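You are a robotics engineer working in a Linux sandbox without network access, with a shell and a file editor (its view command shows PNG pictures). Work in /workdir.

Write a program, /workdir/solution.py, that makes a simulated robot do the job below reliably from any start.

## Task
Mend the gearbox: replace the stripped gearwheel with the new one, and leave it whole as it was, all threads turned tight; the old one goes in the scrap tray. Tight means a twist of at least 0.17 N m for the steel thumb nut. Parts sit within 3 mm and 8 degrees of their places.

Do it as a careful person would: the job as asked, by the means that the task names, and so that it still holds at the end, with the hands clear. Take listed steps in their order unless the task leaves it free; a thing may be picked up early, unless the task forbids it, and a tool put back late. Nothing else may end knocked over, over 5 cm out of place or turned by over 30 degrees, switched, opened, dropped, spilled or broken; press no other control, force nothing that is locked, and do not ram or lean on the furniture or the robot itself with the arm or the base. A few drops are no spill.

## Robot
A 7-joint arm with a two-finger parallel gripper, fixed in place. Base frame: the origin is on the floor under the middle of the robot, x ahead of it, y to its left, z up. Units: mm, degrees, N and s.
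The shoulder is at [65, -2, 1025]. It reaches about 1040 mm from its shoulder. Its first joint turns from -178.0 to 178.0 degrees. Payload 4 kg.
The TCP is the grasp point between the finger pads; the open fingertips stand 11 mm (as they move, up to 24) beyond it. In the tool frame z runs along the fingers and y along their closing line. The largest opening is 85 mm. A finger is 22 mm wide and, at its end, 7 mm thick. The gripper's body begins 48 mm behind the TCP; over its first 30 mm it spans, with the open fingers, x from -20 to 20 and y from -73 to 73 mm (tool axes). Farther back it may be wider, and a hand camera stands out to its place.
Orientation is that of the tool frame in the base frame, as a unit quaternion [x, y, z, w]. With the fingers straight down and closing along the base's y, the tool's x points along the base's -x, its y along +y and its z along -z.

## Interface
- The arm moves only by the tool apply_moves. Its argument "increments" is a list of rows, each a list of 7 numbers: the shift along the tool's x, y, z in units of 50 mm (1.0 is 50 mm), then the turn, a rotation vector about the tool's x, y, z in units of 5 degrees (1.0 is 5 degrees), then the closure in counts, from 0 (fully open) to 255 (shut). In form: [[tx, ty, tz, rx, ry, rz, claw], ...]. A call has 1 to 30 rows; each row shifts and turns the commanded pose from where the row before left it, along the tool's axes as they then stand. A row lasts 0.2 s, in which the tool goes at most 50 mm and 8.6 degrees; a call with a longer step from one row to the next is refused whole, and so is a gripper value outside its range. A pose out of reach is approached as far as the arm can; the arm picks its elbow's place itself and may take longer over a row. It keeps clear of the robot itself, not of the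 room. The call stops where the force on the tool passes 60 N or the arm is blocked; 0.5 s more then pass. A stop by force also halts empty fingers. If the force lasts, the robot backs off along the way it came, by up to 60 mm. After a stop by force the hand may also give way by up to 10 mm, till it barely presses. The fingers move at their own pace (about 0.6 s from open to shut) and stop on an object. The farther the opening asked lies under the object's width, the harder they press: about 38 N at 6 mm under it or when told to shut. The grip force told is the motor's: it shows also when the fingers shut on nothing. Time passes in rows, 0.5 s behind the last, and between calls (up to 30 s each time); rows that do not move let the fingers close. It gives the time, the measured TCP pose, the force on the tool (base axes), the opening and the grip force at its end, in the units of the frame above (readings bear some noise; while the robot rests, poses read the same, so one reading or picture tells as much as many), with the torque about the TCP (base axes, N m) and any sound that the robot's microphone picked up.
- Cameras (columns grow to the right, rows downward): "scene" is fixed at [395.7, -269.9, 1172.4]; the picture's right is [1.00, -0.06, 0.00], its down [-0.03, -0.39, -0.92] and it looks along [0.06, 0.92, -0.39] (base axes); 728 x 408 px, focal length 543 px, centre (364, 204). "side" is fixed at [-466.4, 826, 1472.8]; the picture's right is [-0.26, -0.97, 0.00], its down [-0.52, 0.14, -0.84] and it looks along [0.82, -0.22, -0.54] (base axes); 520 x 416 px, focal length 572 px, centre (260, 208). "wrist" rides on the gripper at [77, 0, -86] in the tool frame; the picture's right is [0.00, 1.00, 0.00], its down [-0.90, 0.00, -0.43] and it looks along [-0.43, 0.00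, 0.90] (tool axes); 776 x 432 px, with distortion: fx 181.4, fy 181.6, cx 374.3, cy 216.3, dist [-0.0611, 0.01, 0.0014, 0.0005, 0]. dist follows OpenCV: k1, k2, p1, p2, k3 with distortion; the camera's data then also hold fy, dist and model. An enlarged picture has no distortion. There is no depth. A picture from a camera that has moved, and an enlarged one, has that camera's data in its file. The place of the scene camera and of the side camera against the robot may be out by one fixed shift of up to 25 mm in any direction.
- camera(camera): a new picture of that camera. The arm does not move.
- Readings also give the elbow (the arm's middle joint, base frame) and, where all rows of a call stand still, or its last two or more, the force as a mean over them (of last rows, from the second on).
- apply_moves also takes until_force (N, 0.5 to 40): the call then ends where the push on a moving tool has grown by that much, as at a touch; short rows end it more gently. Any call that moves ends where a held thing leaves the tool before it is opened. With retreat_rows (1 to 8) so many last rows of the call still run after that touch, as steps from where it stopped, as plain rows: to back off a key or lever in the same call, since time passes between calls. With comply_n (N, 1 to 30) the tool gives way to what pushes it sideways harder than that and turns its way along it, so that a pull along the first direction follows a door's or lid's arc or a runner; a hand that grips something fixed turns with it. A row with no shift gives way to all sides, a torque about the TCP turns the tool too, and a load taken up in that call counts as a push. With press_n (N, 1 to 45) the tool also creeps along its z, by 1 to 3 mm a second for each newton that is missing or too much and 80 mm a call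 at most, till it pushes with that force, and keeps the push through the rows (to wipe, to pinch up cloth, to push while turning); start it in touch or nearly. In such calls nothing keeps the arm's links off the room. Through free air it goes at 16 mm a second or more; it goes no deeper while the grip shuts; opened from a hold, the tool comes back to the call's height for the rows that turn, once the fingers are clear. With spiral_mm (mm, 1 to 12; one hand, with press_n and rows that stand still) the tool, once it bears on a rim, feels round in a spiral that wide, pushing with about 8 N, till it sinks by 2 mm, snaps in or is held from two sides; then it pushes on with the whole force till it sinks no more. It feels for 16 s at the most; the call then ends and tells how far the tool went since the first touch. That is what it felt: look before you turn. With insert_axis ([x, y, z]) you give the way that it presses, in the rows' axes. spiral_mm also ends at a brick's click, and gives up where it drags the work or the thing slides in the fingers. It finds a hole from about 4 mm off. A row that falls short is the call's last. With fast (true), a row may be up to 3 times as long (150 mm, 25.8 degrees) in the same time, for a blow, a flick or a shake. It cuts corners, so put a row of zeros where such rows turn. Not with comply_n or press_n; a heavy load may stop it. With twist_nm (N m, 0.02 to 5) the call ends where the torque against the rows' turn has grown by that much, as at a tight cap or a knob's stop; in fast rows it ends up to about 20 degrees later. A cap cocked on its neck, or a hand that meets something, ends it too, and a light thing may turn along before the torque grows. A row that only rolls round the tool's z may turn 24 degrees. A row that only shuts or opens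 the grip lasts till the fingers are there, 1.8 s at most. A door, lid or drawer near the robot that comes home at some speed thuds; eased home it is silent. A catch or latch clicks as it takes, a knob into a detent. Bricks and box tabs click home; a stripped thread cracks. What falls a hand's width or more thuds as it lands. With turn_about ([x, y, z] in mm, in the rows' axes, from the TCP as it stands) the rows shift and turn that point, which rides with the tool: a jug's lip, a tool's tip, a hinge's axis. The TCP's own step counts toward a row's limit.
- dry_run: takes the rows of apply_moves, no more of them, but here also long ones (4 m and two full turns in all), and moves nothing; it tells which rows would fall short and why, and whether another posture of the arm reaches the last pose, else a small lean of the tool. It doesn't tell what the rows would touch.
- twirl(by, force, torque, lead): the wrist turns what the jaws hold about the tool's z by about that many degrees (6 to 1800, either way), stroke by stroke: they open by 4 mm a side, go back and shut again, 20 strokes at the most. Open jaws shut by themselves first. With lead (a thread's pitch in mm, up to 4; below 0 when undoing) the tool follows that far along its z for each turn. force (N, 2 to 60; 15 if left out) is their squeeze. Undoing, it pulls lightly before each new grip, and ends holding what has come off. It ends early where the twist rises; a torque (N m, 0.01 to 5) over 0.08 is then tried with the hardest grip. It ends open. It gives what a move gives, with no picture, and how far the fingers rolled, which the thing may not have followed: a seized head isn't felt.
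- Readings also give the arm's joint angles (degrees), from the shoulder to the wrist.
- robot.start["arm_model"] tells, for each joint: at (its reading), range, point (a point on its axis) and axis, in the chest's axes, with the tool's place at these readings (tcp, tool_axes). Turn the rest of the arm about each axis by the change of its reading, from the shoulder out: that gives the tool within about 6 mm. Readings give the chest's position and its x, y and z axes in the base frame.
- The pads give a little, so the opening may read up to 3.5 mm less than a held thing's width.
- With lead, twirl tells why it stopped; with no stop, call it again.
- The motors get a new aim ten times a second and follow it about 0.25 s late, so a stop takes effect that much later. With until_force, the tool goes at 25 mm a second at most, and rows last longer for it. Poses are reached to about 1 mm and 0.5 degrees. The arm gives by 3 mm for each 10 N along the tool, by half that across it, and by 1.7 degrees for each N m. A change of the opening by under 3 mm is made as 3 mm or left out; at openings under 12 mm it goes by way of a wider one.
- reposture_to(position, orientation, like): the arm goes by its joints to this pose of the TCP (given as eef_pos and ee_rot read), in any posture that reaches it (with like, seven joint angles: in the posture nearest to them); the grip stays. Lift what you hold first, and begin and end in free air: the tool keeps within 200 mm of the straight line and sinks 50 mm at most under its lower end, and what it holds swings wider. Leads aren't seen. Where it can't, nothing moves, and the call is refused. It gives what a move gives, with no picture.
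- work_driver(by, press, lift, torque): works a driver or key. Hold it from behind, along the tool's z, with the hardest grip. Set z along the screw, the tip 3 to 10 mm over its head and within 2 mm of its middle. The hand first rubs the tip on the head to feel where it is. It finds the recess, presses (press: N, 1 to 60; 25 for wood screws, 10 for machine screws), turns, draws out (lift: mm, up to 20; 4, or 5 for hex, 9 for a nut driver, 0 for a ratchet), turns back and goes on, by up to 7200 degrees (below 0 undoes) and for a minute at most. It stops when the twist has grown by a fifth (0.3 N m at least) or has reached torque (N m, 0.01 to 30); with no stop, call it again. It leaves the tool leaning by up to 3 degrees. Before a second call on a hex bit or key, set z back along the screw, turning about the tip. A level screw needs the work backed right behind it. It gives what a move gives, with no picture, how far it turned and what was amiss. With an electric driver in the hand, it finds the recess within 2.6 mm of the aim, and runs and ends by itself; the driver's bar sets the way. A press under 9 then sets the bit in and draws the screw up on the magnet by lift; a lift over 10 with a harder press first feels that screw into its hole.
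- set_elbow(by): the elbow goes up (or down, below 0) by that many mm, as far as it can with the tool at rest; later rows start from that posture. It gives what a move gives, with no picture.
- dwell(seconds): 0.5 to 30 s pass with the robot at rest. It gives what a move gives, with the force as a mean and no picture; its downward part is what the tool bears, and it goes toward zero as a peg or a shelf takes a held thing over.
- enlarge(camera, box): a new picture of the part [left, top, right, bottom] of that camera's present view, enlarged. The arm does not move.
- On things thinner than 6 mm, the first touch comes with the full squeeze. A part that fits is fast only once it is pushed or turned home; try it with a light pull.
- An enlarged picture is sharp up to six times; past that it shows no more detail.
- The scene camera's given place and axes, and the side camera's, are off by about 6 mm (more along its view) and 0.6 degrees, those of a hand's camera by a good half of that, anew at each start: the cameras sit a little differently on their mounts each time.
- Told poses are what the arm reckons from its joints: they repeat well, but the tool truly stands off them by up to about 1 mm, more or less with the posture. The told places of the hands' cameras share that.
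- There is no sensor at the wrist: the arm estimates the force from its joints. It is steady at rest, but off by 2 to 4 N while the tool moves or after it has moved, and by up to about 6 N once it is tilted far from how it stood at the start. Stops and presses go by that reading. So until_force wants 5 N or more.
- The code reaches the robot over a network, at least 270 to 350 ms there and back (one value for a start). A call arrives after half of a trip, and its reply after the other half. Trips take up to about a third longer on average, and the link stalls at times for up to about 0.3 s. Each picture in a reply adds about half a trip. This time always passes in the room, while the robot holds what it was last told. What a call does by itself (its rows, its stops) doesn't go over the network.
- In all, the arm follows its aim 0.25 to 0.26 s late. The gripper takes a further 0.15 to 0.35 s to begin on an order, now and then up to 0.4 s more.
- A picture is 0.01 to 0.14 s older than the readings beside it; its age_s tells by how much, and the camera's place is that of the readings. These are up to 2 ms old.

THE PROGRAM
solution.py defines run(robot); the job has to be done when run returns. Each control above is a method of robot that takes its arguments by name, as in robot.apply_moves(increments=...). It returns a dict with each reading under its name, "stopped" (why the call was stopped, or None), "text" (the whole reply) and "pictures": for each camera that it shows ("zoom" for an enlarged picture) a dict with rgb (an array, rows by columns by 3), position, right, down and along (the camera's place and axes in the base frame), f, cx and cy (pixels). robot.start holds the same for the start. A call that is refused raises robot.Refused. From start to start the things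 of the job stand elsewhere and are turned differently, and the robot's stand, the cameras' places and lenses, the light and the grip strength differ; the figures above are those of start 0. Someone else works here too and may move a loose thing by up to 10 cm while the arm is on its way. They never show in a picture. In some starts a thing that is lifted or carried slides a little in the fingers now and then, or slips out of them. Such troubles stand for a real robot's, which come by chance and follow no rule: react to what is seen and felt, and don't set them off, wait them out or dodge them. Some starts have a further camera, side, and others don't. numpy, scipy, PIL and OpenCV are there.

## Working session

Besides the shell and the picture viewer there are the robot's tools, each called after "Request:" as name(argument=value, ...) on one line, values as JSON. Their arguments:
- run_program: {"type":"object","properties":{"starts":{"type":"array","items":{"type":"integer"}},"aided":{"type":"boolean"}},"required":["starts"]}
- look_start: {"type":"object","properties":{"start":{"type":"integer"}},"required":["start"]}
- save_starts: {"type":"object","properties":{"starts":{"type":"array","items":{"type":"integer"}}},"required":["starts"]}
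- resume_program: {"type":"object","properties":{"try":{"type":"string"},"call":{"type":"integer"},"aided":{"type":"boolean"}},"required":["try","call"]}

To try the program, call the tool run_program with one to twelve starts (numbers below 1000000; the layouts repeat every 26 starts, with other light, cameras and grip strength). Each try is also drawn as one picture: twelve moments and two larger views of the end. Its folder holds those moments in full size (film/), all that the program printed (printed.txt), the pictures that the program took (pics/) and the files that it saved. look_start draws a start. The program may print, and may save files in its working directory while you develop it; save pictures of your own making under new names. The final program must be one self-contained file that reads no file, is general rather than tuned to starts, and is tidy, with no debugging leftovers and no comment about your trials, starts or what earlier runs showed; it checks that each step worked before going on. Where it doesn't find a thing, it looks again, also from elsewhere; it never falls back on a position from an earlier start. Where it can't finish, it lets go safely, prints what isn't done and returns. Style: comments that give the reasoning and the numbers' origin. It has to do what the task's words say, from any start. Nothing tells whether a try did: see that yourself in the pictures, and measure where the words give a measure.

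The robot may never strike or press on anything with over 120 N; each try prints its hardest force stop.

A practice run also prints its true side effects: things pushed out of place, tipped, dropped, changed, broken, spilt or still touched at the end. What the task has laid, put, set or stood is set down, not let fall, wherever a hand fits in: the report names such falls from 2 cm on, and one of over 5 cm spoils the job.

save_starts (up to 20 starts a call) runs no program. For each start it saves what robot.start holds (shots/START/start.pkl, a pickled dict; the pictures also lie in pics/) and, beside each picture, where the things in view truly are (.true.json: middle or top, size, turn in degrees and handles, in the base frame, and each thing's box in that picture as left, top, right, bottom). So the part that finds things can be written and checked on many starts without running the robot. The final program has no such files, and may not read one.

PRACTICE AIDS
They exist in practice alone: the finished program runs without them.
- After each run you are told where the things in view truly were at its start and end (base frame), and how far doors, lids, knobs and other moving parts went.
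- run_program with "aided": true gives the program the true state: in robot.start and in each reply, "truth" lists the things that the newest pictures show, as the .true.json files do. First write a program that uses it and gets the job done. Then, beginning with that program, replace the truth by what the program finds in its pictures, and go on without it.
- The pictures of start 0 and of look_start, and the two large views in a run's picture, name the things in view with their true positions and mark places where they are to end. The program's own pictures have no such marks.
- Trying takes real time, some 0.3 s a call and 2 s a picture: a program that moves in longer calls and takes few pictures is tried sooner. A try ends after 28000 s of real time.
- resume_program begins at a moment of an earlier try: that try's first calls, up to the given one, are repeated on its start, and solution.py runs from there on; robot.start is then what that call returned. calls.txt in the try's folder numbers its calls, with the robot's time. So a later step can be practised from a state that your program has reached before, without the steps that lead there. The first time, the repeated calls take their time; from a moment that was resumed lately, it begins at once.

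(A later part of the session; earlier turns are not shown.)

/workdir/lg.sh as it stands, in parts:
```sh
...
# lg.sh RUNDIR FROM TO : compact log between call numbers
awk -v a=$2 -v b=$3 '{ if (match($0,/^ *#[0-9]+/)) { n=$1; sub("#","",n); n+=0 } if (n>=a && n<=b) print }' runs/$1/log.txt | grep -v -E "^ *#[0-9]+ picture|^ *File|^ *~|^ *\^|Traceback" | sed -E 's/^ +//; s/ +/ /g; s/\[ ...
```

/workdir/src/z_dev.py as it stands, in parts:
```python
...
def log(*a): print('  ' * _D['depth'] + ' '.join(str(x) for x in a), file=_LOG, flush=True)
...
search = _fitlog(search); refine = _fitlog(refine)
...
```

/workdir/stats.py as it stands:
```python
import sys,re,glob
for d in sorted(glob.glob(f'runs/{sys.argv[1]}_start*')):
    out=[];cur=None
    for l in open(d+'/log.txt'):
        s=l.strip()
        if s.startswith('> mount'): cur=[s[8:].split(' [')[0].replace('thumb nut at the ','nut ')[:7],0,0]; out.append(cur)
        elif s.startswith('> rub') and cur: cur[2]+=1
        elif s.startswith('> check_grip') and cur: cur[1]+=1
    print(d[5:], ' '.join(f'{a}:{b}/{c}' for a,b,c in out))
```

Request:
run_program(starts=[1,2,4,7,8,10,11,12,13,14,19,6], aided=true)

```text
start 1: the program ran to its end; ended at 1447 s after 699 calls; force stops 0; side effects: none; picture: runs/016_start1/film.png
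truly, at the start (base frame, mm): drive pinion middle [428.0, 502.0, 778.0], turned -45.0 degrees; gearwheel middle [542.0, 208.0, 750.0], turned 142.0 degrees; output gear middle [488.0, 442.0, 778.0], turned -45.0 degrees; gear bridge middle [458.0, 472.0, 790.0], turned -45.0 degrees; crank wheel middle [428.0, 502.0, 812.0], turned -45.0 degrees; steel thumb nut middle [391.0, 540.0, 796.0], turned -45.0 degrees; steel thumb nut middle [525.0, 405.0, 796.0], turned -45.0 degrees; stripped gearwheel middle [460.0, 474.0, 762.0], turned -45.0 degrees; scrap top [296.0, 634.0, 744.0], turned -71.0 degrees; gearbox base middle [458.0, 472.0, 769.0], turned -45.0 degrees
truly, at the end (base frame, mm): drive pinion middle [429.0, 503.0, 778.0], turned -45.0 degrees; gearwheel middle [459.0, 472.0, 762.0], turned 134.0 degrees; output gear middle [488.0, 442.0, 778.0], turned -45.0 degrees; gear bridge middle [458.0, 473.0, 790.0], turned -45.0 degrees; crank wheel middle [353.0, 426.0, 760.0], turned -44.0 degrees; steel thumb nut middle [392.0, 540.0, 799.0], turned -36.0 degrees; steel thumb nut middle [525.0, 405.0, 796.0], turned 63.0 degrees; stripped gearwheel middle [294.0, 626.0, 754.0], turned -45.0 degrees; scrap top [296.0, 634.0, 744.0], turned -71.0 degrees; gearbox base middle [458.0, 472.0, 769.0], turned -45.0 degrees; scrap tray middle [296.0, 634.0, 754.0], turned -71.0 degrees; gearbox leaflet middle [597.0, 685.0, 873.0], turned -53.0 degrees
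thumb nut at the output end: it slipped out of the fingers; trying again
thumb nut at the crank end: it does not come tight; trying again
thumb nut at the crank end: it does not come off by itself; trying again
Stopped: the thumb nut at the crank end was not found. Not done: fit the thumb nut at the crank end; fit the crank wheel; see that the stripped gearwheel is still in the tray; probe.

start 2: the program ran to its end; ended at 2310 s after 1139 calls; force stops 0; side effects: gb base was pushed out of place; picture: runs/016_start2/film.png
truly, at the start (base frame, mm): drive pinion middle [534.0, 467.0, 778.0], turned -45.0 degrees; gearwheel middle [677.0, 273.0, 750.0], turned 40.0 degrees; output gear middle [594.0, 407.0, 778.0], turned -45.0 degrees; gear bridge middle [564.0, 437.0, 790.0], turned -45.0 degrees; crank wheel middle [534.0, 467.0, 812.0], turned -45.0 degrees; steel thumb nut middle [497.0, 504.0, 796.0], turned -45.0 degrees; steel thumb nut middle [631.0, 370.0, 796.0], turned -45.0 degrees; stripped gearwheel middle [566.0, 439.0, 762.0], turned -45.0 degrees; scrap top [421.0, 599.0, 744.0], turned -45.0 degrees; roller cheek middle [161.0, 713.0, 750.0], turned -32.0 degrees
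truly, at the end (base frame, mm): drive pinion middle [459.0, 448.0, 778.0], turned -24.0 degrees; gearwheel middle [498.0, 431.0, 762.0], turned 157.0 degrees; output gear middle [537.0, 414.0, 778.0], turned -23.0 degrees; gear bridge middle [497.0, 431.0, 790.0], turned -23.0 degrees; crank wheel middle [447.0, 378.0, 760.0], turned -31.0 degrees; steel thumb nut middle [410.0, 468.0, 801.0], turned -106.0 degrees; steel thumb nut middle [585.0, 394.0, 796.0], turned -62.0 degrees; stripped gearwheel middle [412.0, 595.0, 754.0], turned -47.0 degrees; scrap top [417.0, 602.0, 744.0], turned -48.0 degrees; scrap tray middle [417.0, 602.0, 754.0], turned -48.0 degrees; gearbox base middle [497.0, 431.0, 769.0], turned -23.0 degrees; roller cheek middle [161.0, 713.0, 750.0], turned -32.0 degrees; gearbox leaflet middle [705.0, 658.0, 873.0], turned -41.0 degrees
thumb nut at the output end: it does not come tight; trying again
thumb nut at the output end: it is not between the fingers as it should be; trying again
thumb nut at the output end: it is not between the fingers as it should be; trying again
thumb nut at the crank end: it does not come tight; trying again
thumb nut at the crank end: the gearbox is not where it was; trying again
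Stopped: the thumb nut at the crank end was not found. Not done: fit the thumb nut at the crank end; fit the crank wheel; see that the stripped gearwheel is still in the tray; probe.

start 4: the program ran to its end; ended at 1828 s after 907 calls; force stops 0; side effects: none; picture: runs/016_start4/film.png
truly, at the start (base frame, mm): drive pinion middle [464.0, 467.0, 778.0], turned -45.0 degrees; gearwheel middle [681.0, 280.0, 750.0], turned -21.0 degrees; shaft spacer middle [494.0, 437.0, 778.0], turned -45.0 degrees; output gear middle [524.0, 407.0, 778.0], turned -45.0 degrees; gear bridge middle [494.0, 437.0, 790.0], turned -45.0 degrees; crank wheel middle [464.0, 467.0, 812.0], turned -45.0 degrees; steel thumb nut middle [426.0, 504.0, 796.0], turned -45.0 degrees; steel thumb nut middle [561.0, 370.0, 796.0], turned -45.0 degrees; stripped gearwheel middle [495.0, 439.0, 762.0], turned -45.0 degrees; scrap top [275.0, 625.0, 744.0], turned -30.0 degrees
truly, at the end (base frame, mm): drive pinion middle [454.0, 478.0, 778.0], turned -45.0 degrees; gearwheel middle [484.0, 448.0, 762.0], turned -45.0 degrees; shaft spacer middle [484.0, 448.0, 778.0], turned -45.0 degrees; output gear middle [513.0, 417.0, 778.0], turned -45.0 degrees; gear bridge middle [483.0, 448.0, 790.0], turned -46.0 degrees; crank wheel middle [454.0, 478.0, 812.0], turned -42.0 degrees; steel thumb nut middle [417.0, 516.0, 796.0], turned -4.0 degrees; steel thumb nut middle [550.0, 380.0, 796.0], turned 121.0 degrees; stripped gearwheel middle [274.0, 617.0, 754.0], turned -45.0 degrees; scrap top [275.0, 625.0, 744.0], turned -30.0 degrees; gearbox base middle [483.0, 448.0, 769.0], turned -46.0 degrees; gearbox leaflet middle [676.0, 595.0, 873.0], turned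 -61.0 degrees; scrap tray middle [275.0, 625.0, 754.0], turned -30.0 degrees
thumb nut at the crank end: it does not come tight; trying again
thumb nut at the crank end: it slipped out of the fingers; trying again
The gearbox is mended.

start 7: the program ran to its end; ended at 1545 s after 696 calls; force stops 0; side effects: gb base was pushed out of place; picture: runs/016_start7/film.png
truly, at the start (base frame, mm): drive pinion middle [499.0, 432.0, 778.0], turned -45.0 degrees; gearwheel middle [531.0, 228.0, 750.0], turned -173.0 degrees; output gear middle [559.0, 372.0, 778.0], turned -45.0 degrees; gear bridge middle [529.0, 402.0, 790.0], turned -45.0 degrees; crank wheel middle [499.0, 432.0, 812.0], turned -45.0 degrees; steel thumb nut middle [462.0, 469.0, 796.0], turned -45.0 degrees; steel thumb nut middle [596.0, 334.0, 796.0], turned -45.0 degrees; stripped gearwheel middle [530.0, 403.0, 762.0], turned -45.0 degrees; scrap top [322.0, 589.0, 744.0], turned -28.0 degrees
truly, at the end (base frame, mm): drive pinion middle [539.0, 390.0, 778.0], turned -45.0 degrees; gearwheel middle [568.0, 360.0, 762.0], turned 134.0 degrees; output gear middle [598.0, 330.0, 778.0], turned -46.0 degrees; gear bridge middle [568.0, 360.0, 790.0], turned -45.0 degrees; crank wheel middle [423.0, 356.0, 760.0], turned -44.0 degrees; steel thumb nut middle [422.0, 508.0, 747.0], turned -75.0 degrees; steel thumb nut middle [635.0, 292.0, 802.0], turned 45.0 degrees; stripped gearwheel middle [319.0, 582.0, 754.0], turned -45.0 degrees; scrap top [322.0, 589.0, 744.0], turned -28.0 degrees; gearbox base middle [569.0, 360.0, 769.0], turned -46.0 degrees; gearbox leaflet middle [756.0, 642.0, 873.0], turned -55.0 degrees
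thumb nut at the output end: it does not come tight; trying again
thumb nut at the output end: it is not between the fingers as it should be; trying again
thumb nut at the output end: it is not between the fingers as it should be; trying again
thumb nut at the output end: the gearbox is not where it was; trying again
Stopped: the thumb nut at the output end was not found. Not done: fit the thumb nut at the output end; fit the thumb nut at the crank end; fit the crank wheel; see that the stripped gearwheel is still in the tray; probe.

start 8: the program ran to its end; ended at 518 s after 226 calls; force stops 0; side effects: none; picture: runs/016_start8/film.png
truly, at the start (base frame, mm): drive pinion middle [464.0, 396.0, 778.0], turned -45.0 degrees; gearwheel middle [646.0, 127.0, 750.0], turned -133.0 degrees; output gear middle [524.0, 336.0, 778.0], turned -45.0 degrees; gear bridge middle [494.0, 366.0, 790.0], turned -45.0 degrees; crank wheel middle [464.0, 396.0, 812.0], turned -45.0 degrees; steel thumb nut middle [426.0, 433.0, 796.0], turned -45.0 degrees; steel thumb nut middle [561.0, 299.0, 796.0], turned -45.0 degrees; stripped gearwheel middle [495.0, 368.0, 762.0], turned -45.0 degrees; scrap top [285.0, 522.0, 744.0], turned -71.0 degrees
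truly, at the end (base frame, mm): drive pinion middle [464.0, 396.0, 778.0], turned -45.0 degrees; gearwheel middle [646.0, 127.0, 750.0], turned -133.0 degrees; output gear middle [523.0, 336.0, 778.0], turned -45.0 degrees; gear bridge middle [494.0, 366.0, 790.0], turned -45.0 degrees; crank wheel middle [388.0, 320.0, 760.0], turned -45.0 degrees; steel thumb nut middle [354.0, 450.0, 747.0], turned -75.0 degrees; steel thumb nut middle [595.0, 251.0, 747.0], turned 135.0 degrees; stripped gearwheel middle [495.0, 368.0, 762.0], turned -45.0 degrees; scrap top [285.0, 522.0, 744.0], turned -71.0 degrees; gearbox base middle [493.0, 366.0, 769.0], turned -45.0 degrees; gearbox leaflet middle [706.0, 538.0, 873.0], turned -30.0 degrees; scrap tray middle [285.0, 522.0, 754.0], turned -71.0 degrees
bridge: it slipped out of the fingers; trying again
bridge: the gearbox is not where it was; trying again
bridge: the gearbox is not where it was; trying again
bridge: the gearbox is not where it was; trying again
bridge: the gearbox is not where it was; trying again
bridge: the gearbox is not where it was; trying again
bridge: the gearbox is not where it was; trying again
bridge: the gearbox is not where it was; trying again
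bridge: the gearbox is not where it was; trying again
bridge: the gearbox is not where it was; trying again
Stopped: the bridge could not be put in its place. Not done: take off the bridge; take off the spacer; take off the output gear; lay the stripped gearwheel in the tray; fit the new gearwheel; fit the output gear; fit the spacer; fit the bridge; fit the thumb nut at the output end; fit the thumb nut at the crank end; fit the crank wheel; see that the stripped gearwheel is still in the tray; probe.

start 10: the program ran to its end; ended at 1251 s after 589 calls; force stops 0; side effects: none; picture: runs/016_start10/film.png
truly, at the start (base frame, mm): drive pinion middle [393.0, 396.0, 778.0], turned -45.0 degrees; gearwheel middle [535.0, 190.0, 750.0], turned -127.0 degrees; output gear middle [453.0, 336.0, 778.0], turned -45.0 degrees; gear bridge middle [423.0, 366.0, 790.0], turned -45.0 degrees; crank wheel middle [393.0, 396.0, 812.0], turned -45.0 degrees; steel thumb nut middle [356.0, 433.0, 796.0], turned -45.0 degrees; steel thumb nut middle [490.0, 299.0, 796.0], turned -45.0 degrees; stripped gearwheel middle [424.0, 368.0, 762.0], turned -45.0 degrees; scrap top [201.0, 554.0, 744.0], turned -31.0 degrees; gearbox base middle [423.0, 366.0, 769.0], turned -45.0 degrees
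truly, at the end (base frame, mm): drive pinion middle [392.0, 396.0, 778.0], turned -41.0 degrees; gearwheel middle [422.0, 366.0, 762.0], turned -46.0 degrees; output gear middle [452.0, 336.0, 778.0], turned -45.0 degrees; gear bridge middle [422.0, 366.0, 790.0], turned -45.0 degrees; crank wheel middle [392.0, 396.0, 812.0], turned -39.0 degrees; steel thumb nut middle [355.0, 433.0, 796.0], turned -91.0 degrees; steel thumb nut middle [489.0, 298.0, 796.0], turned 145.0 degrees; stripped gearwheel middle [199.0, 547.0, 754.0], turned -45.0 degrees; scrap top [201.0, 554.0, 744.0], turned -31.0 degrees; gearbox base middle [422.0, 366.0, 769.0], turned -45.0 degrees; gearbox leaflet middle [638.0, 621.0, 873.0], turned -45.0 degrees
spacer: it does not come off by itself; trying again
The gearbox is mended.

start 11: the program ran to its end; ended at 1248 s after 589 calls; force stops 0; side effects: none; picture: runs/016_start11/film.png
truly, at the start (base frame, mm): drive pinion middle [464.0, 396.0, 778.0], turned -45.0 degrees; gearwheel middle [718.0, 177.0, 750.0], turned 58.0 degrees; output gear middle [524.0, 336.0, 778.0], turned -45.0 degrees; gear bridge middle [494.0, 366.0, 790.0], turned -45.0 degrees; crank wheel middle [464.0, 396.0, 812.0], turned -45.0 degrees; steel thumb nut middle [426.0, 433.0, 796.0], turned -45.0 degrees; steel thumb nut middle [561.0, 299.0, 796.0], turned -45.0 degrees; stripped gearwheel middle [495.0, 368.0, 762.0], turned -45.0 degrees; scrap top [308.0, 587.0, 744.0], turned -64.0 degrees; gearbox base middle [494.0, 366.0, 769.0], turned -45.0 degrees; scrap tray middle [308.0, 587.0, 754.0], turned -64.0 degrees
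truly, at the end (base frame, mm): drive pinion middle [463.0, 396.0, 778.0], turned -45.0 degrees; gearwheel middle [493.0, 366.0, 762.0], turned 135.0 degrees; output gear middle [523.0, 336.0, 778.0], turned -45.0 degrees; gear bridge middle [493.0, 366.0, 790.0], turned -45.0 degrees; crank wheel middle [463.0, 396.0, 812.0], turned -45.0 degrees; steel thumb nut middle [426.0, 434.0, 796.0], turned -120.0 degrees; steel thumb nut middle [559.0, 298.0, 796.0], turned 114.0 degrees; stripped gearwheel middle [304.0, 581.0, 754.0], turned -45.0 degrees; scrap top [308.0, 587.0, 744.0], turned -64.0 degrees; gearbox base middle [493.0, 366.0, 769.0], turned -45.0 degrees; gearbox leaflet middle [708.0, 507.0, 873.0], turned -29.0 degrees
thumb nut at the crank end: the fingers stand 16 mm apart, not 23; trying again
The gearbox is mended.

start 12: the program ran to its end; ended at 1289 s after 630 calls; force stops 0; side effects: none; picture: runs/016_start12/film.png
truly, at the start (base frame, mm): drive pinion middle [393.0, 396.0, 778.0], turned -45.0 degrees; gearwheel middle [454.0, 148.0, 750.0], turned -75.0 degrees; shaft spacer middle [423.0, 366.0, 778.0], turned -45.0 degrees; output gear middle [453.0, 336.0, 778.0], turned -45.0 degrees; gear bridge middle [423.0, 366.0, 790.0], turned -45.0 degrees; crank wheel middle [393.0, 396.0, 812.0], turned -45.0 degrees; steel thumb nut middle [356.0, 433.0, 796.0], turned -45.0 degrees; steel thumb nut middle [490.0, 299.0, 796.0], turned -45.0 degrees; stripped gearwheel middle [424.0, 368.0, 762.0], turned -45.0 degrees; scrap top [193.0, 504.0, 744.0], turned -42.0 degrees
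truly, at the end (base frame, mm): drive pinion middle [393.0, 396.0, 778.0], turned -44.0 degrees; gearwheel middle [423.0, 366.0, 762.0], turned -45.0 degrees; shaft spacer middle [423.0, 365.0, 778.0], turned -45.0 degrees; output gear middle [452.0, 335.0, 778.0], turned -45.0 degrees; gear bridge middle [422.0, 365.0, 790.0], turned -45.0 degrees; crank wheel middle [393.0, 396.0, 812.0], turned -43.0 degrees; steel thumb nut middle [356.0, 433.0, 796.0], turned -90.0 degrees; steel thumb nut middle [489.0, 297.0, 796.0], turned 110.0 degrees; stripped gearwheel middle [191.0, 497.0, 754.0], turned -46.0 degrees; scrap top [193.0, 504.0, 744.0], turned -42.0 degrees; gearbox base middle [423.0, 365.0, 769.0], turned -46.0 degrees; gearbox leaflet middle [609.0, 599.0, 873.0], turned -57.0 degrees; scrap tray middle [193.0, 504.0, 754.0], turned -42.0 degrees
The gearbox is mended.

start 13: the program ran to its end; ended at 1413 s after 724 calls; force stops 0; side effects: none; picture: runs/016_start13/film.png
truly, at the start (base frame, mm): drive pinion middle [499.0, 361.0, 778.0], turned -45.0 degrees; gearwheel middle [719.0, 53.0, 750.0], turned 135.0 degrees; output gear middle [559.0, 301.0, 778.0], turned -45.0 degrees; gear bridge middle [529.0, 331.0, 790.0], turned -45.0 degrees; crank wheel middle [499.0, 361.0, 812.0], turned -45.0 degrees; steel thumb nut middle [462.0, 398.0, 796.0], turned -45.0 degrees; steel thumb nut middle [596.0, 264.0, 796.0], turned -45.0 degrees; stripped gearwheel middle [530.0, 332.0, 762.0], turned -45.0 degrees; scrap top [287.0, 498.0, 744.0], turned -29.0 degrees; scrap tray middle [287.0, 498.0, 754.0], turned -29.0 degrees; gearbox base middle [529.0, 331.0, 769.0], turned -45.0 degrees; roller cheek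 middle [125.0, 607.0, 750.0], turned -32.0 degrees
truly, at the end (base frame, mm): drive pinion middle [497.0, 360.0, 778.0], turned -44.0 degrees; gearwheel middle [527.0, 330.0, 762.0], turned 135.0 degrees; output gear middle [557.0, 300.0, 778.0], turned -45.0 degrees; gear bridge middle [527.0, 330.0, 790.0], turned -45.0 degrees; crank wheel middle [497.0, 360.0, 812.0], turned -44.0 degrees; steel thumb nut middle [459.0, 397.0, 796.0], turned -29.0 degrees; steel thumb nut middle [595.0, 263.0, 796.0], turned 144.0 degrees; stripped gearwheel middle [284.0, 491.0, 754.0], turned -45.0 degrees; scrap top [287.0, 498.0, 744.0], turned -29.0 degrees; gearbox base middle [527.0, 330.0, 769.0], turned -45.0 degrees; gearbox leaflet middle [700.0, 539.0, 873.0], turned -55.0 degrees
spacer: it does not come off by itself; trying again
spacer: it does not come off by itself; trying again
spacer: it does not come off by itself; trying again
spacer: it does not come off by itself; trying again
The gearbox is mended.

start 14: the program ran to its end; ended at 1411 s after 743 calls; force stops 0; side effects: none; picture: runs/016_start14/film.png
truly, at the start (base frame, mm): drive pinion middle [464.0, 467.0, 778.0], turned -45.0 degrees; gearwheel middle [613.0, 240.0, 750.0], turned -73.0 degrees; output gear middle [524.0, 407.0, 778.0], turned -45.0 degrees; gear bridge middle [494.0, 437.0, 790.0], turned -45.0 degrees; crank wheel middle [464.0, 467.0, 812.0], turned -45.0 degrees; steel thumb nut middle [426.0, 504.0, 796.0], turned -45.0 degrees; steel thumb nut middle [561.0, 370.0, 796.0], turned -45.0 degrees; stripped gearwheel middle [495.0, 439.0, 762.0], turned -45.0 degrees; scrap top [276.0, 633.0, 744.0], turned -35.0 degrees; scrap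 tray middle [276.0, 633.0, 754.0], turned -35.0 degrees; gearbox base middle [494.0, 437.0, 769.0], turned -45.0 degrees
truly, at the end (base frame, mm): drive pinion middle [464.0, 468.0, 778.0], turned -46.0 degrees; gearwheel middle [494.0, 437.0, 762.0], turned -46.0 degrees; output gear middle [524.0, 407.0, 778.0], turned -45.0 degrees; gear bridge middle [495.0, 437.0, 790.0], turned -45.0 degrees; crank wheel middle [464.0, 468.0, 812.0], turned -45.0 degrees; steel thumb nut middle [427.0, 505.0, 796.0], turned -38.0 degrees; steel thumb nut middle [561.0, 370.0, 796.0], turned 117.0 degrees; stripped gearwheel middle [276.0, 625.0, 754.0], turned -45.0 degrees; scrap top [276.0, 633.0, 744.0], turned -35.0 degrees; gearbox base middle [494.0, 437.0, 769.0], turned -45.0 degrees; gearbox leaflet middle [662.0, 659.0, 873.0], turned -57.0 degrees
The gearbox is mended.

start 19: the program ran to its end; ended at 1381 s after 640 calls; force stops 0; side effects: none; picture: runs/016_start19/film.png
truly, at the start (base frame, mm): drive pinion middle [534.0, 467.0, 778.0], turned -45.0 degrees; gearwheel middle [751.0, 251.0, 750.0], turned 87.0 degrees; output gear middle [594.0, 407.0, 778.0], turned -45.0 degrees; gear bridge middle [564.0, 437.0, 790.0], turned -45.0 degrees; crank wheel middle [534.0, 467.0, 812.0], turned -45.0 degrees; steel thumb nut middle [497.0, 504.0, 796.0], turned -45.0 degrees; steel thumb nut middle [631.0, 370.0, 796.0], turned -45.0 degrees; stripped gearwheel middle [566.0, 439.0, 762.0], turned -45.0 degrees; scrap top [332.0, 560.0, 744.0], turned -14.0 degrees
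truly, at the end (base frame, mm): drive pinion middle [534.0, 467.0, 778.0], turned -44.0 degrees; gearwheel middle [564.0, 436.0, 762.0], turned 134.0 degrees; output gear middle [594.0, 407.0, 778.0], turned -45.0 degrees; gear bridge middle [564.0, 437.0, 790.0], turned -45.0 degrees; crank wheel middle [534.0, 467.0, 812.0], turned -43.0 degrees; steel thumb nut middle [497.0, 504.0, 796.0], turned -61.0 degrees; steel thumb nut middle [631.0, 369.0, 796.0], turned 144.0 degrees; stripped gearwheel middle [329.0, 553.0, 754.0], turned -45.0 degrees; scrap top [332.0, 560.0, 744.0], turned -14.0 degrees; gearbox base middle [564.0, 437.0, 769.0], turned -45.0 degrees; gearbox leaflet middle [754.0, 633.0, 873.0], turned -65.0 degrees; scrap tray middle [332.0, 560.0, 754.0], turned -14.0 degrees
bridge: the fingers stand 31 mm apart, not 38; trying again
The gearbox is mended.

start 6: the program ran to its end; ended at 1284 s after 625 calls; force stops 0; side effects: none; picture: runs/016_start6/film.png
truly, at the start (base frame, mm): drive pinion middle [428.0, 502.0, 778.0], turned -45.0 degrees; gearwheel middle [534.0, 226.0, 750.0], turned 43.0 degrees; shaft spacer middle [458.0, 472.0, 778.0], turned -45.0 degrees; output gear middle [488.0, 442.0, 778.0], turned -45.0 degrees; gear bridge middle [458.0, 472.0, 790.0], turned -45.0 degrees; crank wheel middle [428.0, 502.0, 812.0], turned -45.0 degrees; steel thumb nut middle [391.0, 540.0, 796.0], turned -45.0 degrees; steel thumb nut middle [525.0, 405.0, 796.0], turned -45.0 degrees; stripped gearwheel middle [460.0, 474.0, 762.0], turned -45.0 degrees; scrap top [234.0, 743.0, 744.0], turned -46.0 degrees; gearbox base middle [458.0, 472.0, 769.0], turned -45.0 degrees
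truly, at the end (base frame, mm): drive pinion middle [428.0, 502.0, 778.0], turned -44.0 degrees; gearwheel middle [458.0, 472.0, 762.0], turned 135.0 degrees; shaft spacer middle [458.0, 472.0, 778.0], turned -45.0 degrees; output gear middle [488.0, 442.0, 778.0], turned -45.0 degrees; gear bridge middle [458.0, 472.0, 790.0], turned -45.0 degrees; crank wheel middle [428.0, 502.0, 812.0], turned -44.0 degrees; steel thumb nut middle [391.0, 540.0, 796.0], turned -57.0 degrees; steel thumb nut middle [525.0, 405.0, 796.0], turned 119.0 degrees; stripped gearwheel middle [232.0, 734.0, 754.0], turned -45.0 degrees; scrap top [234.0, 743.0, 744.0], turned -46.0 degrees; gearbox base middle [458.0, 472.0, 769.0], turned -45.0 degrees; gearbox leaflet middle [691.0, 645.0, 873.0], turned -60.0 degrees
The gearbox is mended.
```

```bash
cd /workdir
grep -h PROBE runs/016_*/log.txt; cat > nuts.py <<'E'
import sys,re,glob
for d in sorted(glob.glob(f'runs/{sys.argv[1]}_start*')):
    L=open(d+'/log.txt').read().split('\n'); 
    for i,l in enumerate(L):
        if l.strip().startswith('> screw_down'):
            ind=len(l)-len(l.lstrip()); out=[]; tot=0; nud=0; first=None; w=23
            for m in L[i+1:]:
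                if len(m)-len(m.lstrip())<=ind: break
                g=re.search(r'#(\d+) t.* r(-?[\d.]+) (.*)pos \[.*?, .*?, (.*?)\] F \[(.*?)\] Tz (\S+) w (\S+)',m)
                if not g: continue
                if first is None: first=(g[1],g[4],g[5])
                r=float(g[2])
                if 'twist' in g[3]:
                    s=re.search(r'stopped in row (\d+)',m); out.append(f'{-r:.0f}'+(f'!{s[1]}' if s else ''))
                if abs(r+2)<.01 and float(g[7])<27: nud+=1
            print(d[9:],first,' '.join(out)[:110],'nudges',nud)
E
python3 nuts.py 016
```

```text
PROBE 0.28/0.1 0.15/0.1 0.08/-0.1 0.25/-0.2 0.11/-0.1 0.29/-0.0
PROBE 0.24/0.0 0.19/-0.0 0.16/-0.1 0.22/-0.1 0.17/-0.2 0.19/-0.2
PROBE 0.30/0.0 0.21/-0.1 0.25/-0.0 0.29/-0.1 0.13/-0.1 0.28/-0.1
PROBE 0.38/-0.1 0.30/-0.2 0.21/-0.2 0.37/-0.2 0.16/-0.1 0.12/-0.1
PROBE 0.33/0.1 0.13/0.0 0.01/-0.1 0.17/-0.1 0.07/-0.2 0.10/-0.4
PROBE 0.19/-0.0 0.12/-0.0 0.16/-0.0 0.24/-0.1 0.04/-0.1 0.22/-0.2
PROBE 0.20/0.0 0.15/0.0 0.03/-0.1 0.22/-0.1 0.01/-0.2 0.09/-0.1
PROBE 0.29/0.1 0.13/0.0 0.15/-0.4 0.27/0.1 0.07/-0.3 0.22/0.1
start1 ('335', '821.7', '-1.7, 1.1, 2.1') -270 -300 -300 -300 -300 -300 -102 -119 -79 -118!26 nudges 0
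start1 ('432', '821.4', '-0.4, 0.1, 2.9') -60 -300 -300 -300 -300 -300 -300 -12 -118 -118 -51 -118!3 -119!4 -119 -91 -118!3 nudges 0
start10 ('344', '820.9', '-1.6, -0.7, 3.4') -270 -300 -300 -300 -300 -300 -102 -119 -79 -118!25 nudges 0
start10 ('426', '822.2', '-1.2, -0.8, 4.0') -30 -300 -300 -300 -300 -300 -300 -42 -119 -119 -20 -118!13 nudges 0
start11 ('331', '821.5', '0.9, -0.3, 2.4') -240 -300 -300 -300 -300 -300 -132 -117 -51 -118 -118!5 nudges 0
start11 ('425', '821.8', '-0.2, 0.0, 1.0') -30 -300 -300 -300 -300 -300 -300 -42 -119 -119 -20 -118!12 nudges 0
start12 ('335', '820.9', '0.5, -0.1, 4.0') -240 -300 -300 -300 -300 -300 -132 -117 -51 -118 -118!5 -119!3 nudges 0
start12 ('468', '821.8', '-2.3, -1.0, 3.2') -30 -300 -300 -300 -300 -300 -300 -42 -119 -119 -20 -118!11 nudges 0
start13 ('383', '820.9', '-1.1, 0.0, 5.5') -270 -300 -300 -300 -300 -300 -102 -119 -79 -118!3 -119!8 nudges 0
start13 ('516', '822.3', '-0.6, -1.6, 3.4') -60 -300 -300 -300 -300 -300 -300 -12 -118 -118!8 -119!24 nudges 0
start14 ('330', '820.7', '0.3, -0.1, 3.5') -240 -300 -300 -300 -300 -300 -132 -117 -51 -118 -118!5 nudges 0
start14 ('427', '821.2', '0.4, -0.2, 3.4') -60 -300 -300 -300 -300 -300 -300 -12 -118 -118 -51 -118!3 -119!4 -119!3 -118!25 nudges 0
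start19 ('344', '820.7', '-1.3, 0.1, 2.0') -240 -300!5 -210 -300 -300 -300 -222 -78 -118 -118 -63 -118!17 nudges 0
start19 ('477', '821.0', '-1.7, 0.1, 3.1') -60 -300 -300 -300 -300 -300 -300 -12 -118 -118 -51 -118!3 nudges 0
start2 ('331', '820.0', '1.7, 0.7, 2.5') -240 -300 -300 -300 -300 -300 -132 -117 -51 -118!30 -119!23 -119!17 -119 -91!4 -119 -91 nudges 0
start2 ('725', '820.5', '0.3, 1.4, 2.1') -270 -300 -300 -300 -300 -300 -102 -119 -79 -118 -118!6 nudges 0
start2 ('817', '820.3', '-0.5, -3.1, 0.7') -60 -300 -300 -300 -300 -300 -300 -12 -118 -118 -51 -118!13 -119!9 -119!2 -119!2 nudges 0
start4 ('331', '821.6', '-2.5, -0.2, 2.1') -240 -300 -300 -300 -300 -300 -132 -117 -51 -118 -118!4 nudges 0
start4 ('414', '821.7', '-0.2, -0.1, 2.0') -30 -300 -300 -300 -300 -300 -300 -42 -119 -119 -20 -118!13 -119!3 -119 -91 -118!3 nudges 0
start4 ('730', '822.6', '-0.6, 0.9, 2.3') -60 -300 -300 -300 -300 -300 -300 -12 -118 -118 -51 -118 -118!6 nudges 0
start6 ('334', '822.1', '0.9, 0.7, 2.4') -240 -300 -300 -300 -300 -300 -132 -117!14 -119 -91!19 nudges 0
start6 ('462', '823.0', '0.8, -1.4, 2.9') -30 -300 -300 -300 -300 -300 -300 -42 -119 -119 -20 -118!12 nudges 0
start7 ('332', '821.7', '-0.8, -0.5, 2.8') -270 -300 -300 -300 -300 -300 -102 -119 -79 -118!26 -119!18 -119 -91 -118!6 -119 -91 nudges 0
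```

```bash
cd /workdir && cat > tight.py <<'E'
import sys,re,glob,numpy as np
import matplotlib; matplotlib.use('Agg'); import matplotlib.pyplot as plt
E
python3 -c "import matplotlib" 2>&1; cat > tight.py <<'E'
import sys,re,glob,numpy as np
for d in sys.argv[1:]:
    L=open(f'runs/{d}/log.txt').read().split('\n'); k=0
    for i,l in enumerate(L):
        if l.strip().startswith('> screw_down'): k=0
        if l.strip().startswith('> tighten'):
            k+=1
            if k>2: continue
            ind=len(l)-len(l.lstrip()); T=[];W=[];G=[]
            for m in L[i+1:]:
                if len(m)-len(m.lstrip())<=ind: break
                g=re.search(r'#(\d+) t.* r(-?[\d.]+) .*Tz (\S+) w (\S+) (\S+)',m)
                if g and abs(float(g[2]))>1: T.append(float(g[3]));W.append(float(g[4]));G.append(float(g[5]))
            idle=np.mean(T[2:15])
            print(d[4:],k,f'grip{G[15]:.0f} idle{idle:.2f}+-{np.std(T[2:15]):.2f}',' '.join(f'{100*(t-idle):.0f}' for t in T[15:]),'| w',' '.join(f'{w}' for w in W[15::4]))
E
python3 tight.py 016_start{1,2,7,4,14,12,13,10,6,19,11}
```

```text
Traceback (most recent call last):
  File "<string>", line 1, in <module>
    import matplotlib
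ModuleNotFoundError: No module named 'matplotlib'
start1 1 grip27 idle-0.11+-0.04 25 28 37 23 10 17 25 14 33 22 17 12 6 5 6 23 21 35 28 27 37 | w 23.1 23.7 24.0 23.7 23.1 23.7
start1 1 grip27 idle-0.12+-0.05 22 39 26 13 21 20 5 11 10 11 16 14 4 14 23 25 29 26 26 32 26 29 13 21 24 16 12 12 12 7 | w 23.1 23.7 24.0 23.7 23.1 23.7 24.0 23.7
start1 2 grip28 idle-0.14+-0.04 25 23 22 40 21 18 12 10 11 7 -3 10 14 21 22 31 21 19 18 8 25 14 18 2 15 11 15 19 19 20 | w 23.7 24.0 23.7 23.1 23.7 24.0 23.7 23.1
start2 1 grip23 idle-0.01+-0.08 12 9 4 15 29 20 22 19 27 17 27 -13 -7 5 13 7 -5 -11 8 9 13 13 23 26 11 23 -3 24 -5 10 | w 23.2 23.2 23.6 23.9 23.6 23.2 23.6 23.9
start2 2 grip31 idle-0.01+-0.07 24 28 13 15 -2 24 9 5 21 -2 -6 18 19 17 13 6 7 8 13 20 -4 3 14 10 1 -5 14 37 15 28 | w 23.6 23.9 23.6 23.2 23.6 23.9 23.6 23.2
start2 1 grip31 idle-0.08+-0.06 32 20 6 12 10 15 3 -8 1 30 27 31 20 39 28 | w 23.9 23.6 23.2 23.6
start2 1 grip30 idle-0.02+-0.05 13 5 36 16 18 -2 11 -1 -16 9 -0 14 21 28 16 26 28 15 15 9 -1 13 16 -14 -4 23 16 23 18 8 | w 23.6 23.9 23.6 23.2 23.6 23.9 23.6 23.2
start2 2 grip27 idle-0.03+-0.10 19 31 23 25 24 24 13 -6 -3 8 7 7 21 34 13 25 20 9 20 22 9 21 8 12 15 7 9 23 31 22 | w 23.6 23.9 23.6 23.2 23.6 23.9 23.6 23.2
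start7 1 grip24 idle0.10+-0.05 21 21 14 13 20 19 13 7 0 15 1 -1 2 7 9 19 20 5 29 25 27 13 12 -4 1 1 12 6 11 13 | w 23.5 23.5 24.1 23.2 23.2 24.1 24.1 23.2
start7 2 grip26 idle0.11+-0.03 26 24 14 10 7 10 13 -0 4 3 2 2 2 19 26 27 21 28 29 28 10 3 19 12 16 -3 -4 4 16 22 | w 23.5 24.1 23.5 23.2 23.5 24.1 23.5 23.2
start4 1 grip32 idle-0.05+-0.05 32 28 30 28 32 26 | w 23.2 23.6
start4 1 grip32 idle-0.01+-0.06 20 29 32 33 23 15 11 12 12 7 8 1 -7 -6 -6 11 9 25 24 3 19 14 13 17 6 5 6 6 7 4 | w 23.6 23.6 23.9 23.2 23.2 23.6 23.9 23.2
start4 2 grip33 idle-0.05+-0.06 28 26 28 20 21 17 10 4 22 20 22 27 24 39 33 12 21 19 4 -1 6 13 10 16 15 17 31 29 33 27 | w 23.6 23.9 23.6 23.2 23.6 23.9 23.6 23.2
start4 1 grip33 idle-0.03+-0.06 21 17 15 24 19 11 17 19 10 10 1 16 21 30 22 32 32 32 23 | w 23.6 23.9 23.6 23.2 23.6
start14 1 grip35 idle-0.01+-0.04 32 30 19 30 24 24 24 19 14 17 13 15 13 13 19 28 35 35 36 29 | w 23.5 23.9 23.5 23.1 23.5
start14 1 grip35 idle-0.06+-0.03 27 33 29 30 25 23 17 21 16 14 24 18 9 6 -3 -1 9 12 23 25 30 24 32 27 18 21 15 6 3 2 | w 23.1 23.5 23.9 23.5 23.1 23.5 23.9 23.5
start14 2 grip36 idle-0.02+-0.04 23 19 11 11 13 8 22 11 15 9 -1 3 4 10 15 18 23 34 27 24 17 30 26 16 21 5 5 4 2 6 | w 23.1 23.5 23.9 23.5 23.1 23.5 23.9 23.5
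start12 1 grip35 idle-0.08+-0.06 21 36 22 23 21 23 24 17 7 11 10 -4 -4 12 5 21 24 25 34 32 13 30 12 17 26 11 5 17 5 -1 | w 23.1 23.7 23.9 23.7 23.1 23.7 23.9 23.7
start12 2 grip35 idle-0.14+-0.04 39 42 34 29 35 | w 23.1 23.7
start12 1 grip35 idle-0.14+-0.04 40 31 33 37 32 | w 23.1 23.7
start13 1 grip45 idle0.05+-0.06 -10 -2 12 -3 5 9 18 10 9 -0 -6 6 15 5 -8 2 -6 -7 -4 -3 1 13 -4 -6 -6 5 3 -4 6 -0 | w 23.2 23.2 23.2 23.2 23.2 23.2 23.2 23.2
start13 2 grip44 idle0.04+-0.08 16 21 27 33 38 39 | w 23.2 23.2
start13 1 grip45 idle0.08+-0.07 -14 -26 -31 -17 -11 -1 -6 -2 1 -9 -8 4 8 -3 2 -10 -4 -3 -9 -10 -5 -10 -9 -4 0 -8 -5 -14 -20 -13 | w 23.2 23.2 23.2 23.2 23.2 23.2 23.2 23.2
start13 2 grip44 idle-0.03+-0.06 29 40 42 20 21 32 | w 23.2 23.2
start10 1 grip36 idle-0.05+-0.05 25 35 39 23 28 33 | w 23.0 23.0
start10 1 grip36 idle-0.01+-0.06 24 27 34 26 30 37 | w 23.8 23.8
start6 1 grip30 idle0.02+-0.07 5 -2 13 6 0 6 -12 -2 -9 13 -1 16 3 3 3 9 10 -2 6 -4 8 -7 3 8 -4 4 -2 2 17 5 | w 23.2 23.2 23.2 23.2 23.2 23.2 23.2 23.2
start6 2 grip29 idle0.01+-0.07 31 22 26 39 39 35 | w 23.2 23.5
start6 1 grip29 idle0.04+-0.05 33 34 21 26 38 19 | w 23.5 24.1
start19 1 grip45 idle0.12+-0.10 -19 -13 5 -2 -6 -4 -8 -2 -15 -28 -10 2 -7 2 7 -5 -17 -15 -6 -8 -6 4 -14 22 -10 5 -6 2 11 4 | w 23.2 23.2 23.2 23.2 23.2 23.2 23.2 23.2
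start19 2 grip45 idle0.07+-0.07 20 20 50 40 40 | w 23.2 23.6
start19 1 grip45 idle0.10+-0.13 15 26 29 40 33 41 | w 23.2 23.6
start11 1 grip40 idle0.09+-0.08 27 26 20 27 24 51 | w 23.2 23.6
start11 1 grip40 idle0.11+-0.07 28 29 26 28 17 32 43 | w 23.2 23.6
```

```bash
cd /workdir
cat > slips.py <<'E'
import sys,re,glob
for d in sorted(glob.glob(f'runs/{sys.argv[1]}_start*')):
    L=[re.sub(' +',' ',l.strip()) for l in open(d+'/log.txt')]
    for i,l in enumerate(L):
        if l.startswith('!! Mishap it slipped'):
            st=[m for m in L[:i] if m.startswith('> shift')][-1]; print(d[5:],st[:60])
            for m in [m for m in L[:i] if re.match(r'#\d+ t',m)][-2:]: print('   ',re.sub(r' F .*j7 \S+','',m)[:150])
            key=[k for k in ('nut','bridge','crank','spacer','output','gearwheel') if k in st][0]
            print('    before',[m for m in L[:i] if m.startswith('TRUE') and key in m][-1:],'\n    after',[m for m in L[i:] if m.startswith('TRUE') and key in m][:1])
E
python3 slips.py 016; grep -n -E "^ *!!" runs/016_start1/log.txt; awk '/!! Mishap it does not come tight/{f=1} f' runs/016_start1/log.txt | sed -E 's/^ +//; s/ +/ /g; s/\[rt [0-9]+\]//; s/cpu[0-9.]+//; s/\[[-0-9. ]+\] y[-0-9.]+ (t[0-9.]+ box)/\1/; s/ j7.*//' | grep -E "^(=|!!|TRUE steel|#.* r-300|> (takes|sight_on))" | head -36 | cut -c1-140
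```

```text
016_start1 > shift thumb nut at the output end park on_bench [rt 399]
    #157 t414.0 n3 d[ 0.01 0.02 -13.62] r0.0 {'until_force': 12} pos [525.7, 405.5, 842.1]
    #158 t415.9 n4 d[-47.17 -31.75 -0.14] r30.4 pos [565.5, 365.1, 842.8] stopped in row 4: the held thing left the tool; the commanded pose is now the me
    before ['TRUE steel thumb nut (525.0, 406.0, 809.0) -165.0 0 [802.0, 816.0]'] 
    after ['TRUE steel thumb nut (594.0, 414.0, 747.0) 55.0 0 [740.0, 754.0]']
016_start4 > shift thumb nut at the crank end mount seated [rt 1220]
    #672 t1362.2 n1 d[-2.27 0.01 0.06] r0.4 pos [424.1, 506.0, 854.9]
    #673 t1363.9 n3 d[-0.6 0.17 14.81] r-0.0 {'until_force': 10} pos [422.5, 507.0, 843.7] stopped in row 3: the held thing left the tool; the commanded p
    before ['TRUE steel thumb nut (560.0, 370.0, 796.0) 126.0 4 [788.0, 804.0]'] 
    after ['TRUE steel thumb nut (418.0, 515.0, 798.0) 16.0 0 [791.0, 805.0]']
016_start8 > shift bridge park on_bench [rt 606]
    #175 t442.5 n3 d[-0. -0.01 -7. ] r0.0 pos [493.7, 366.3, 815.2]
    #177 t444.7 n6 d[ -0.01 -0.04 -25.17] r-0.0 {'until_force': 12} pos [493.6, 366.9, 834.7] stopped in row 5: the held thing left the tool; the commande
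    before ['TRUE gear bridge (494.0, 366.0, 797.0) -45.0 0 [791.0, 803.0]'] 
    after []
346:      !! Mishap it slipped out of the fingers
1219:      !! Mishap it does not come tight
1302:    !! Mishap it does not come off by itself
1342:    !! Unfinished the thumb nut at the crank end was not found
!! Mishap it does not come tight
TRUE steel thumb nut (392.0, 540.0, 796.0) -67.0 0 [789.0, 803.0]
= search 0.86 n1220 t0.0 box[-0.02 0.22 -0.07] y-0.3 
= refine 0.86 n1221 t0.0 box[-0.02 0.22 -0.07] y-0.3 
> sight_on_shaft thumb nut at the crank end 
= search 0.89 n197 t0.0 box[-94.86 -0.11 49.32] y129.6 
= refine 0.89 n198 t0.0 box[-95. -0.13 49. ] y129.5 
#643 t1302.5 n13 d[ 0. -0. -0.] r-300.0 pos [392.1, 540.4, 816.6] F [-0.6, 3.8, 1.6] Tz -0.2 w 23.1 26.7
#648 t1317.5 n13 d[ 0. -0. 0.] r-300.0 pos [391.9, 540.1, 817.7] F [-0.4, -0.3, 2.0] Tz -0.11 w 23.1 27.0
#653 t1333.2 n13 d[ 0. -0. -0.] r-300.0 pos [391.8, 540.4, 818.6] F [-0.3, 0.7, 1.3] Tz -0.12 w 23.7 27.3
#658 t1348.8 n13 d[-0. 0. -0.] r-300.0 pos [391.8, 540.3, 819.3] F [0.2, 0.6, 1.9] Tz -0.18 w 23.7 27.1
#663 t1364.1 n13 d[-0. 0. 0.] r-300.0 pos [391.2, 539.9, 819.7] F [-5.8, -1.2, 2.7] Tz -0.23 w 23.1 26.4
#668 t1380.2 n13 d[ 0. 0. -0.] r-300.0 pos [391.7, 540.2, 821.2] F [-0.1, 0.5, 3.0] Tz -0.06 w 23.1 26.5
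#673 t1395.4 n13 d[-0. 0. -0.] r-300.0 pos [391.7, 540.1, 822.2] F [-1.0, -0.5, 3.3] Tz -0.15 w 23.1 26.5
#678 t1410.6 n13 d[-0. 0. 0.] r-300.0 pos [391.9, 540.4, 823.0] F [-1.4, 0.5, 5.0] Tz -0.13 w 23.1 27.2
TRUE steel thumb nut (392.0, 540.0, 799.0) -36.0 0 [792.0, 806.0]
= search 0.64 n157 t0.0 box[-95.19 -1.92 55.67] y128.8 
> takes_along 
TRUE steel thumb nut (392.0, 539.0, 802.0) -36.0 1 [794.0, 809.0]
TRUE steel thumb nut (526.0, 404.0, 796.0) 63.0 1 [789.0, 803.0]
= refine 0.85 n226 t1.4 box[-0.08 -0.19 0.2 ] y0.3 
= refine 0.93 n212 t0.7 box[ 0.22 -0.27 2.43] y0.0 
= refine 0.27 n150 t0.1 box[-43.09 -0.35 11.96] y-0.1 
= refine 0.88 n131 t0.2 box[-42.37 -0.49 14.55] y0.0 
!! Mishap it does not come off by itself
= search 0.86 n1222 t0.0 box[-0.06 0.06 0.07] y0.0 
= refine 0.86 n1221 t0.0 box[-0.06 0.06 0.06] y0.0 
> sight_on_shaft thumb nut at the crank end 
= search 0.87 n197 t0.0 box[-94.99 0. 51.78] y130.8 
= refine 0.53 n196 t0.0 box[-96.22 -0.01 49. ] y130.7 
= search 0.19 n205 t0.0 box[-181.96 81.97 0. ] y63.1 
= search 0.20 n177 t0.0 box[-186.78 97.05 0. ] y51.9 
= search 0.56 n27 t0.0 box[ -47.57 -115.58 0. ] y54.8 
= search 0.00 n0 t0.0 box[ -47.57 -115.58 0. ] y39.8 
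!! Unfinished the thumb nut at the crank end was not found
```

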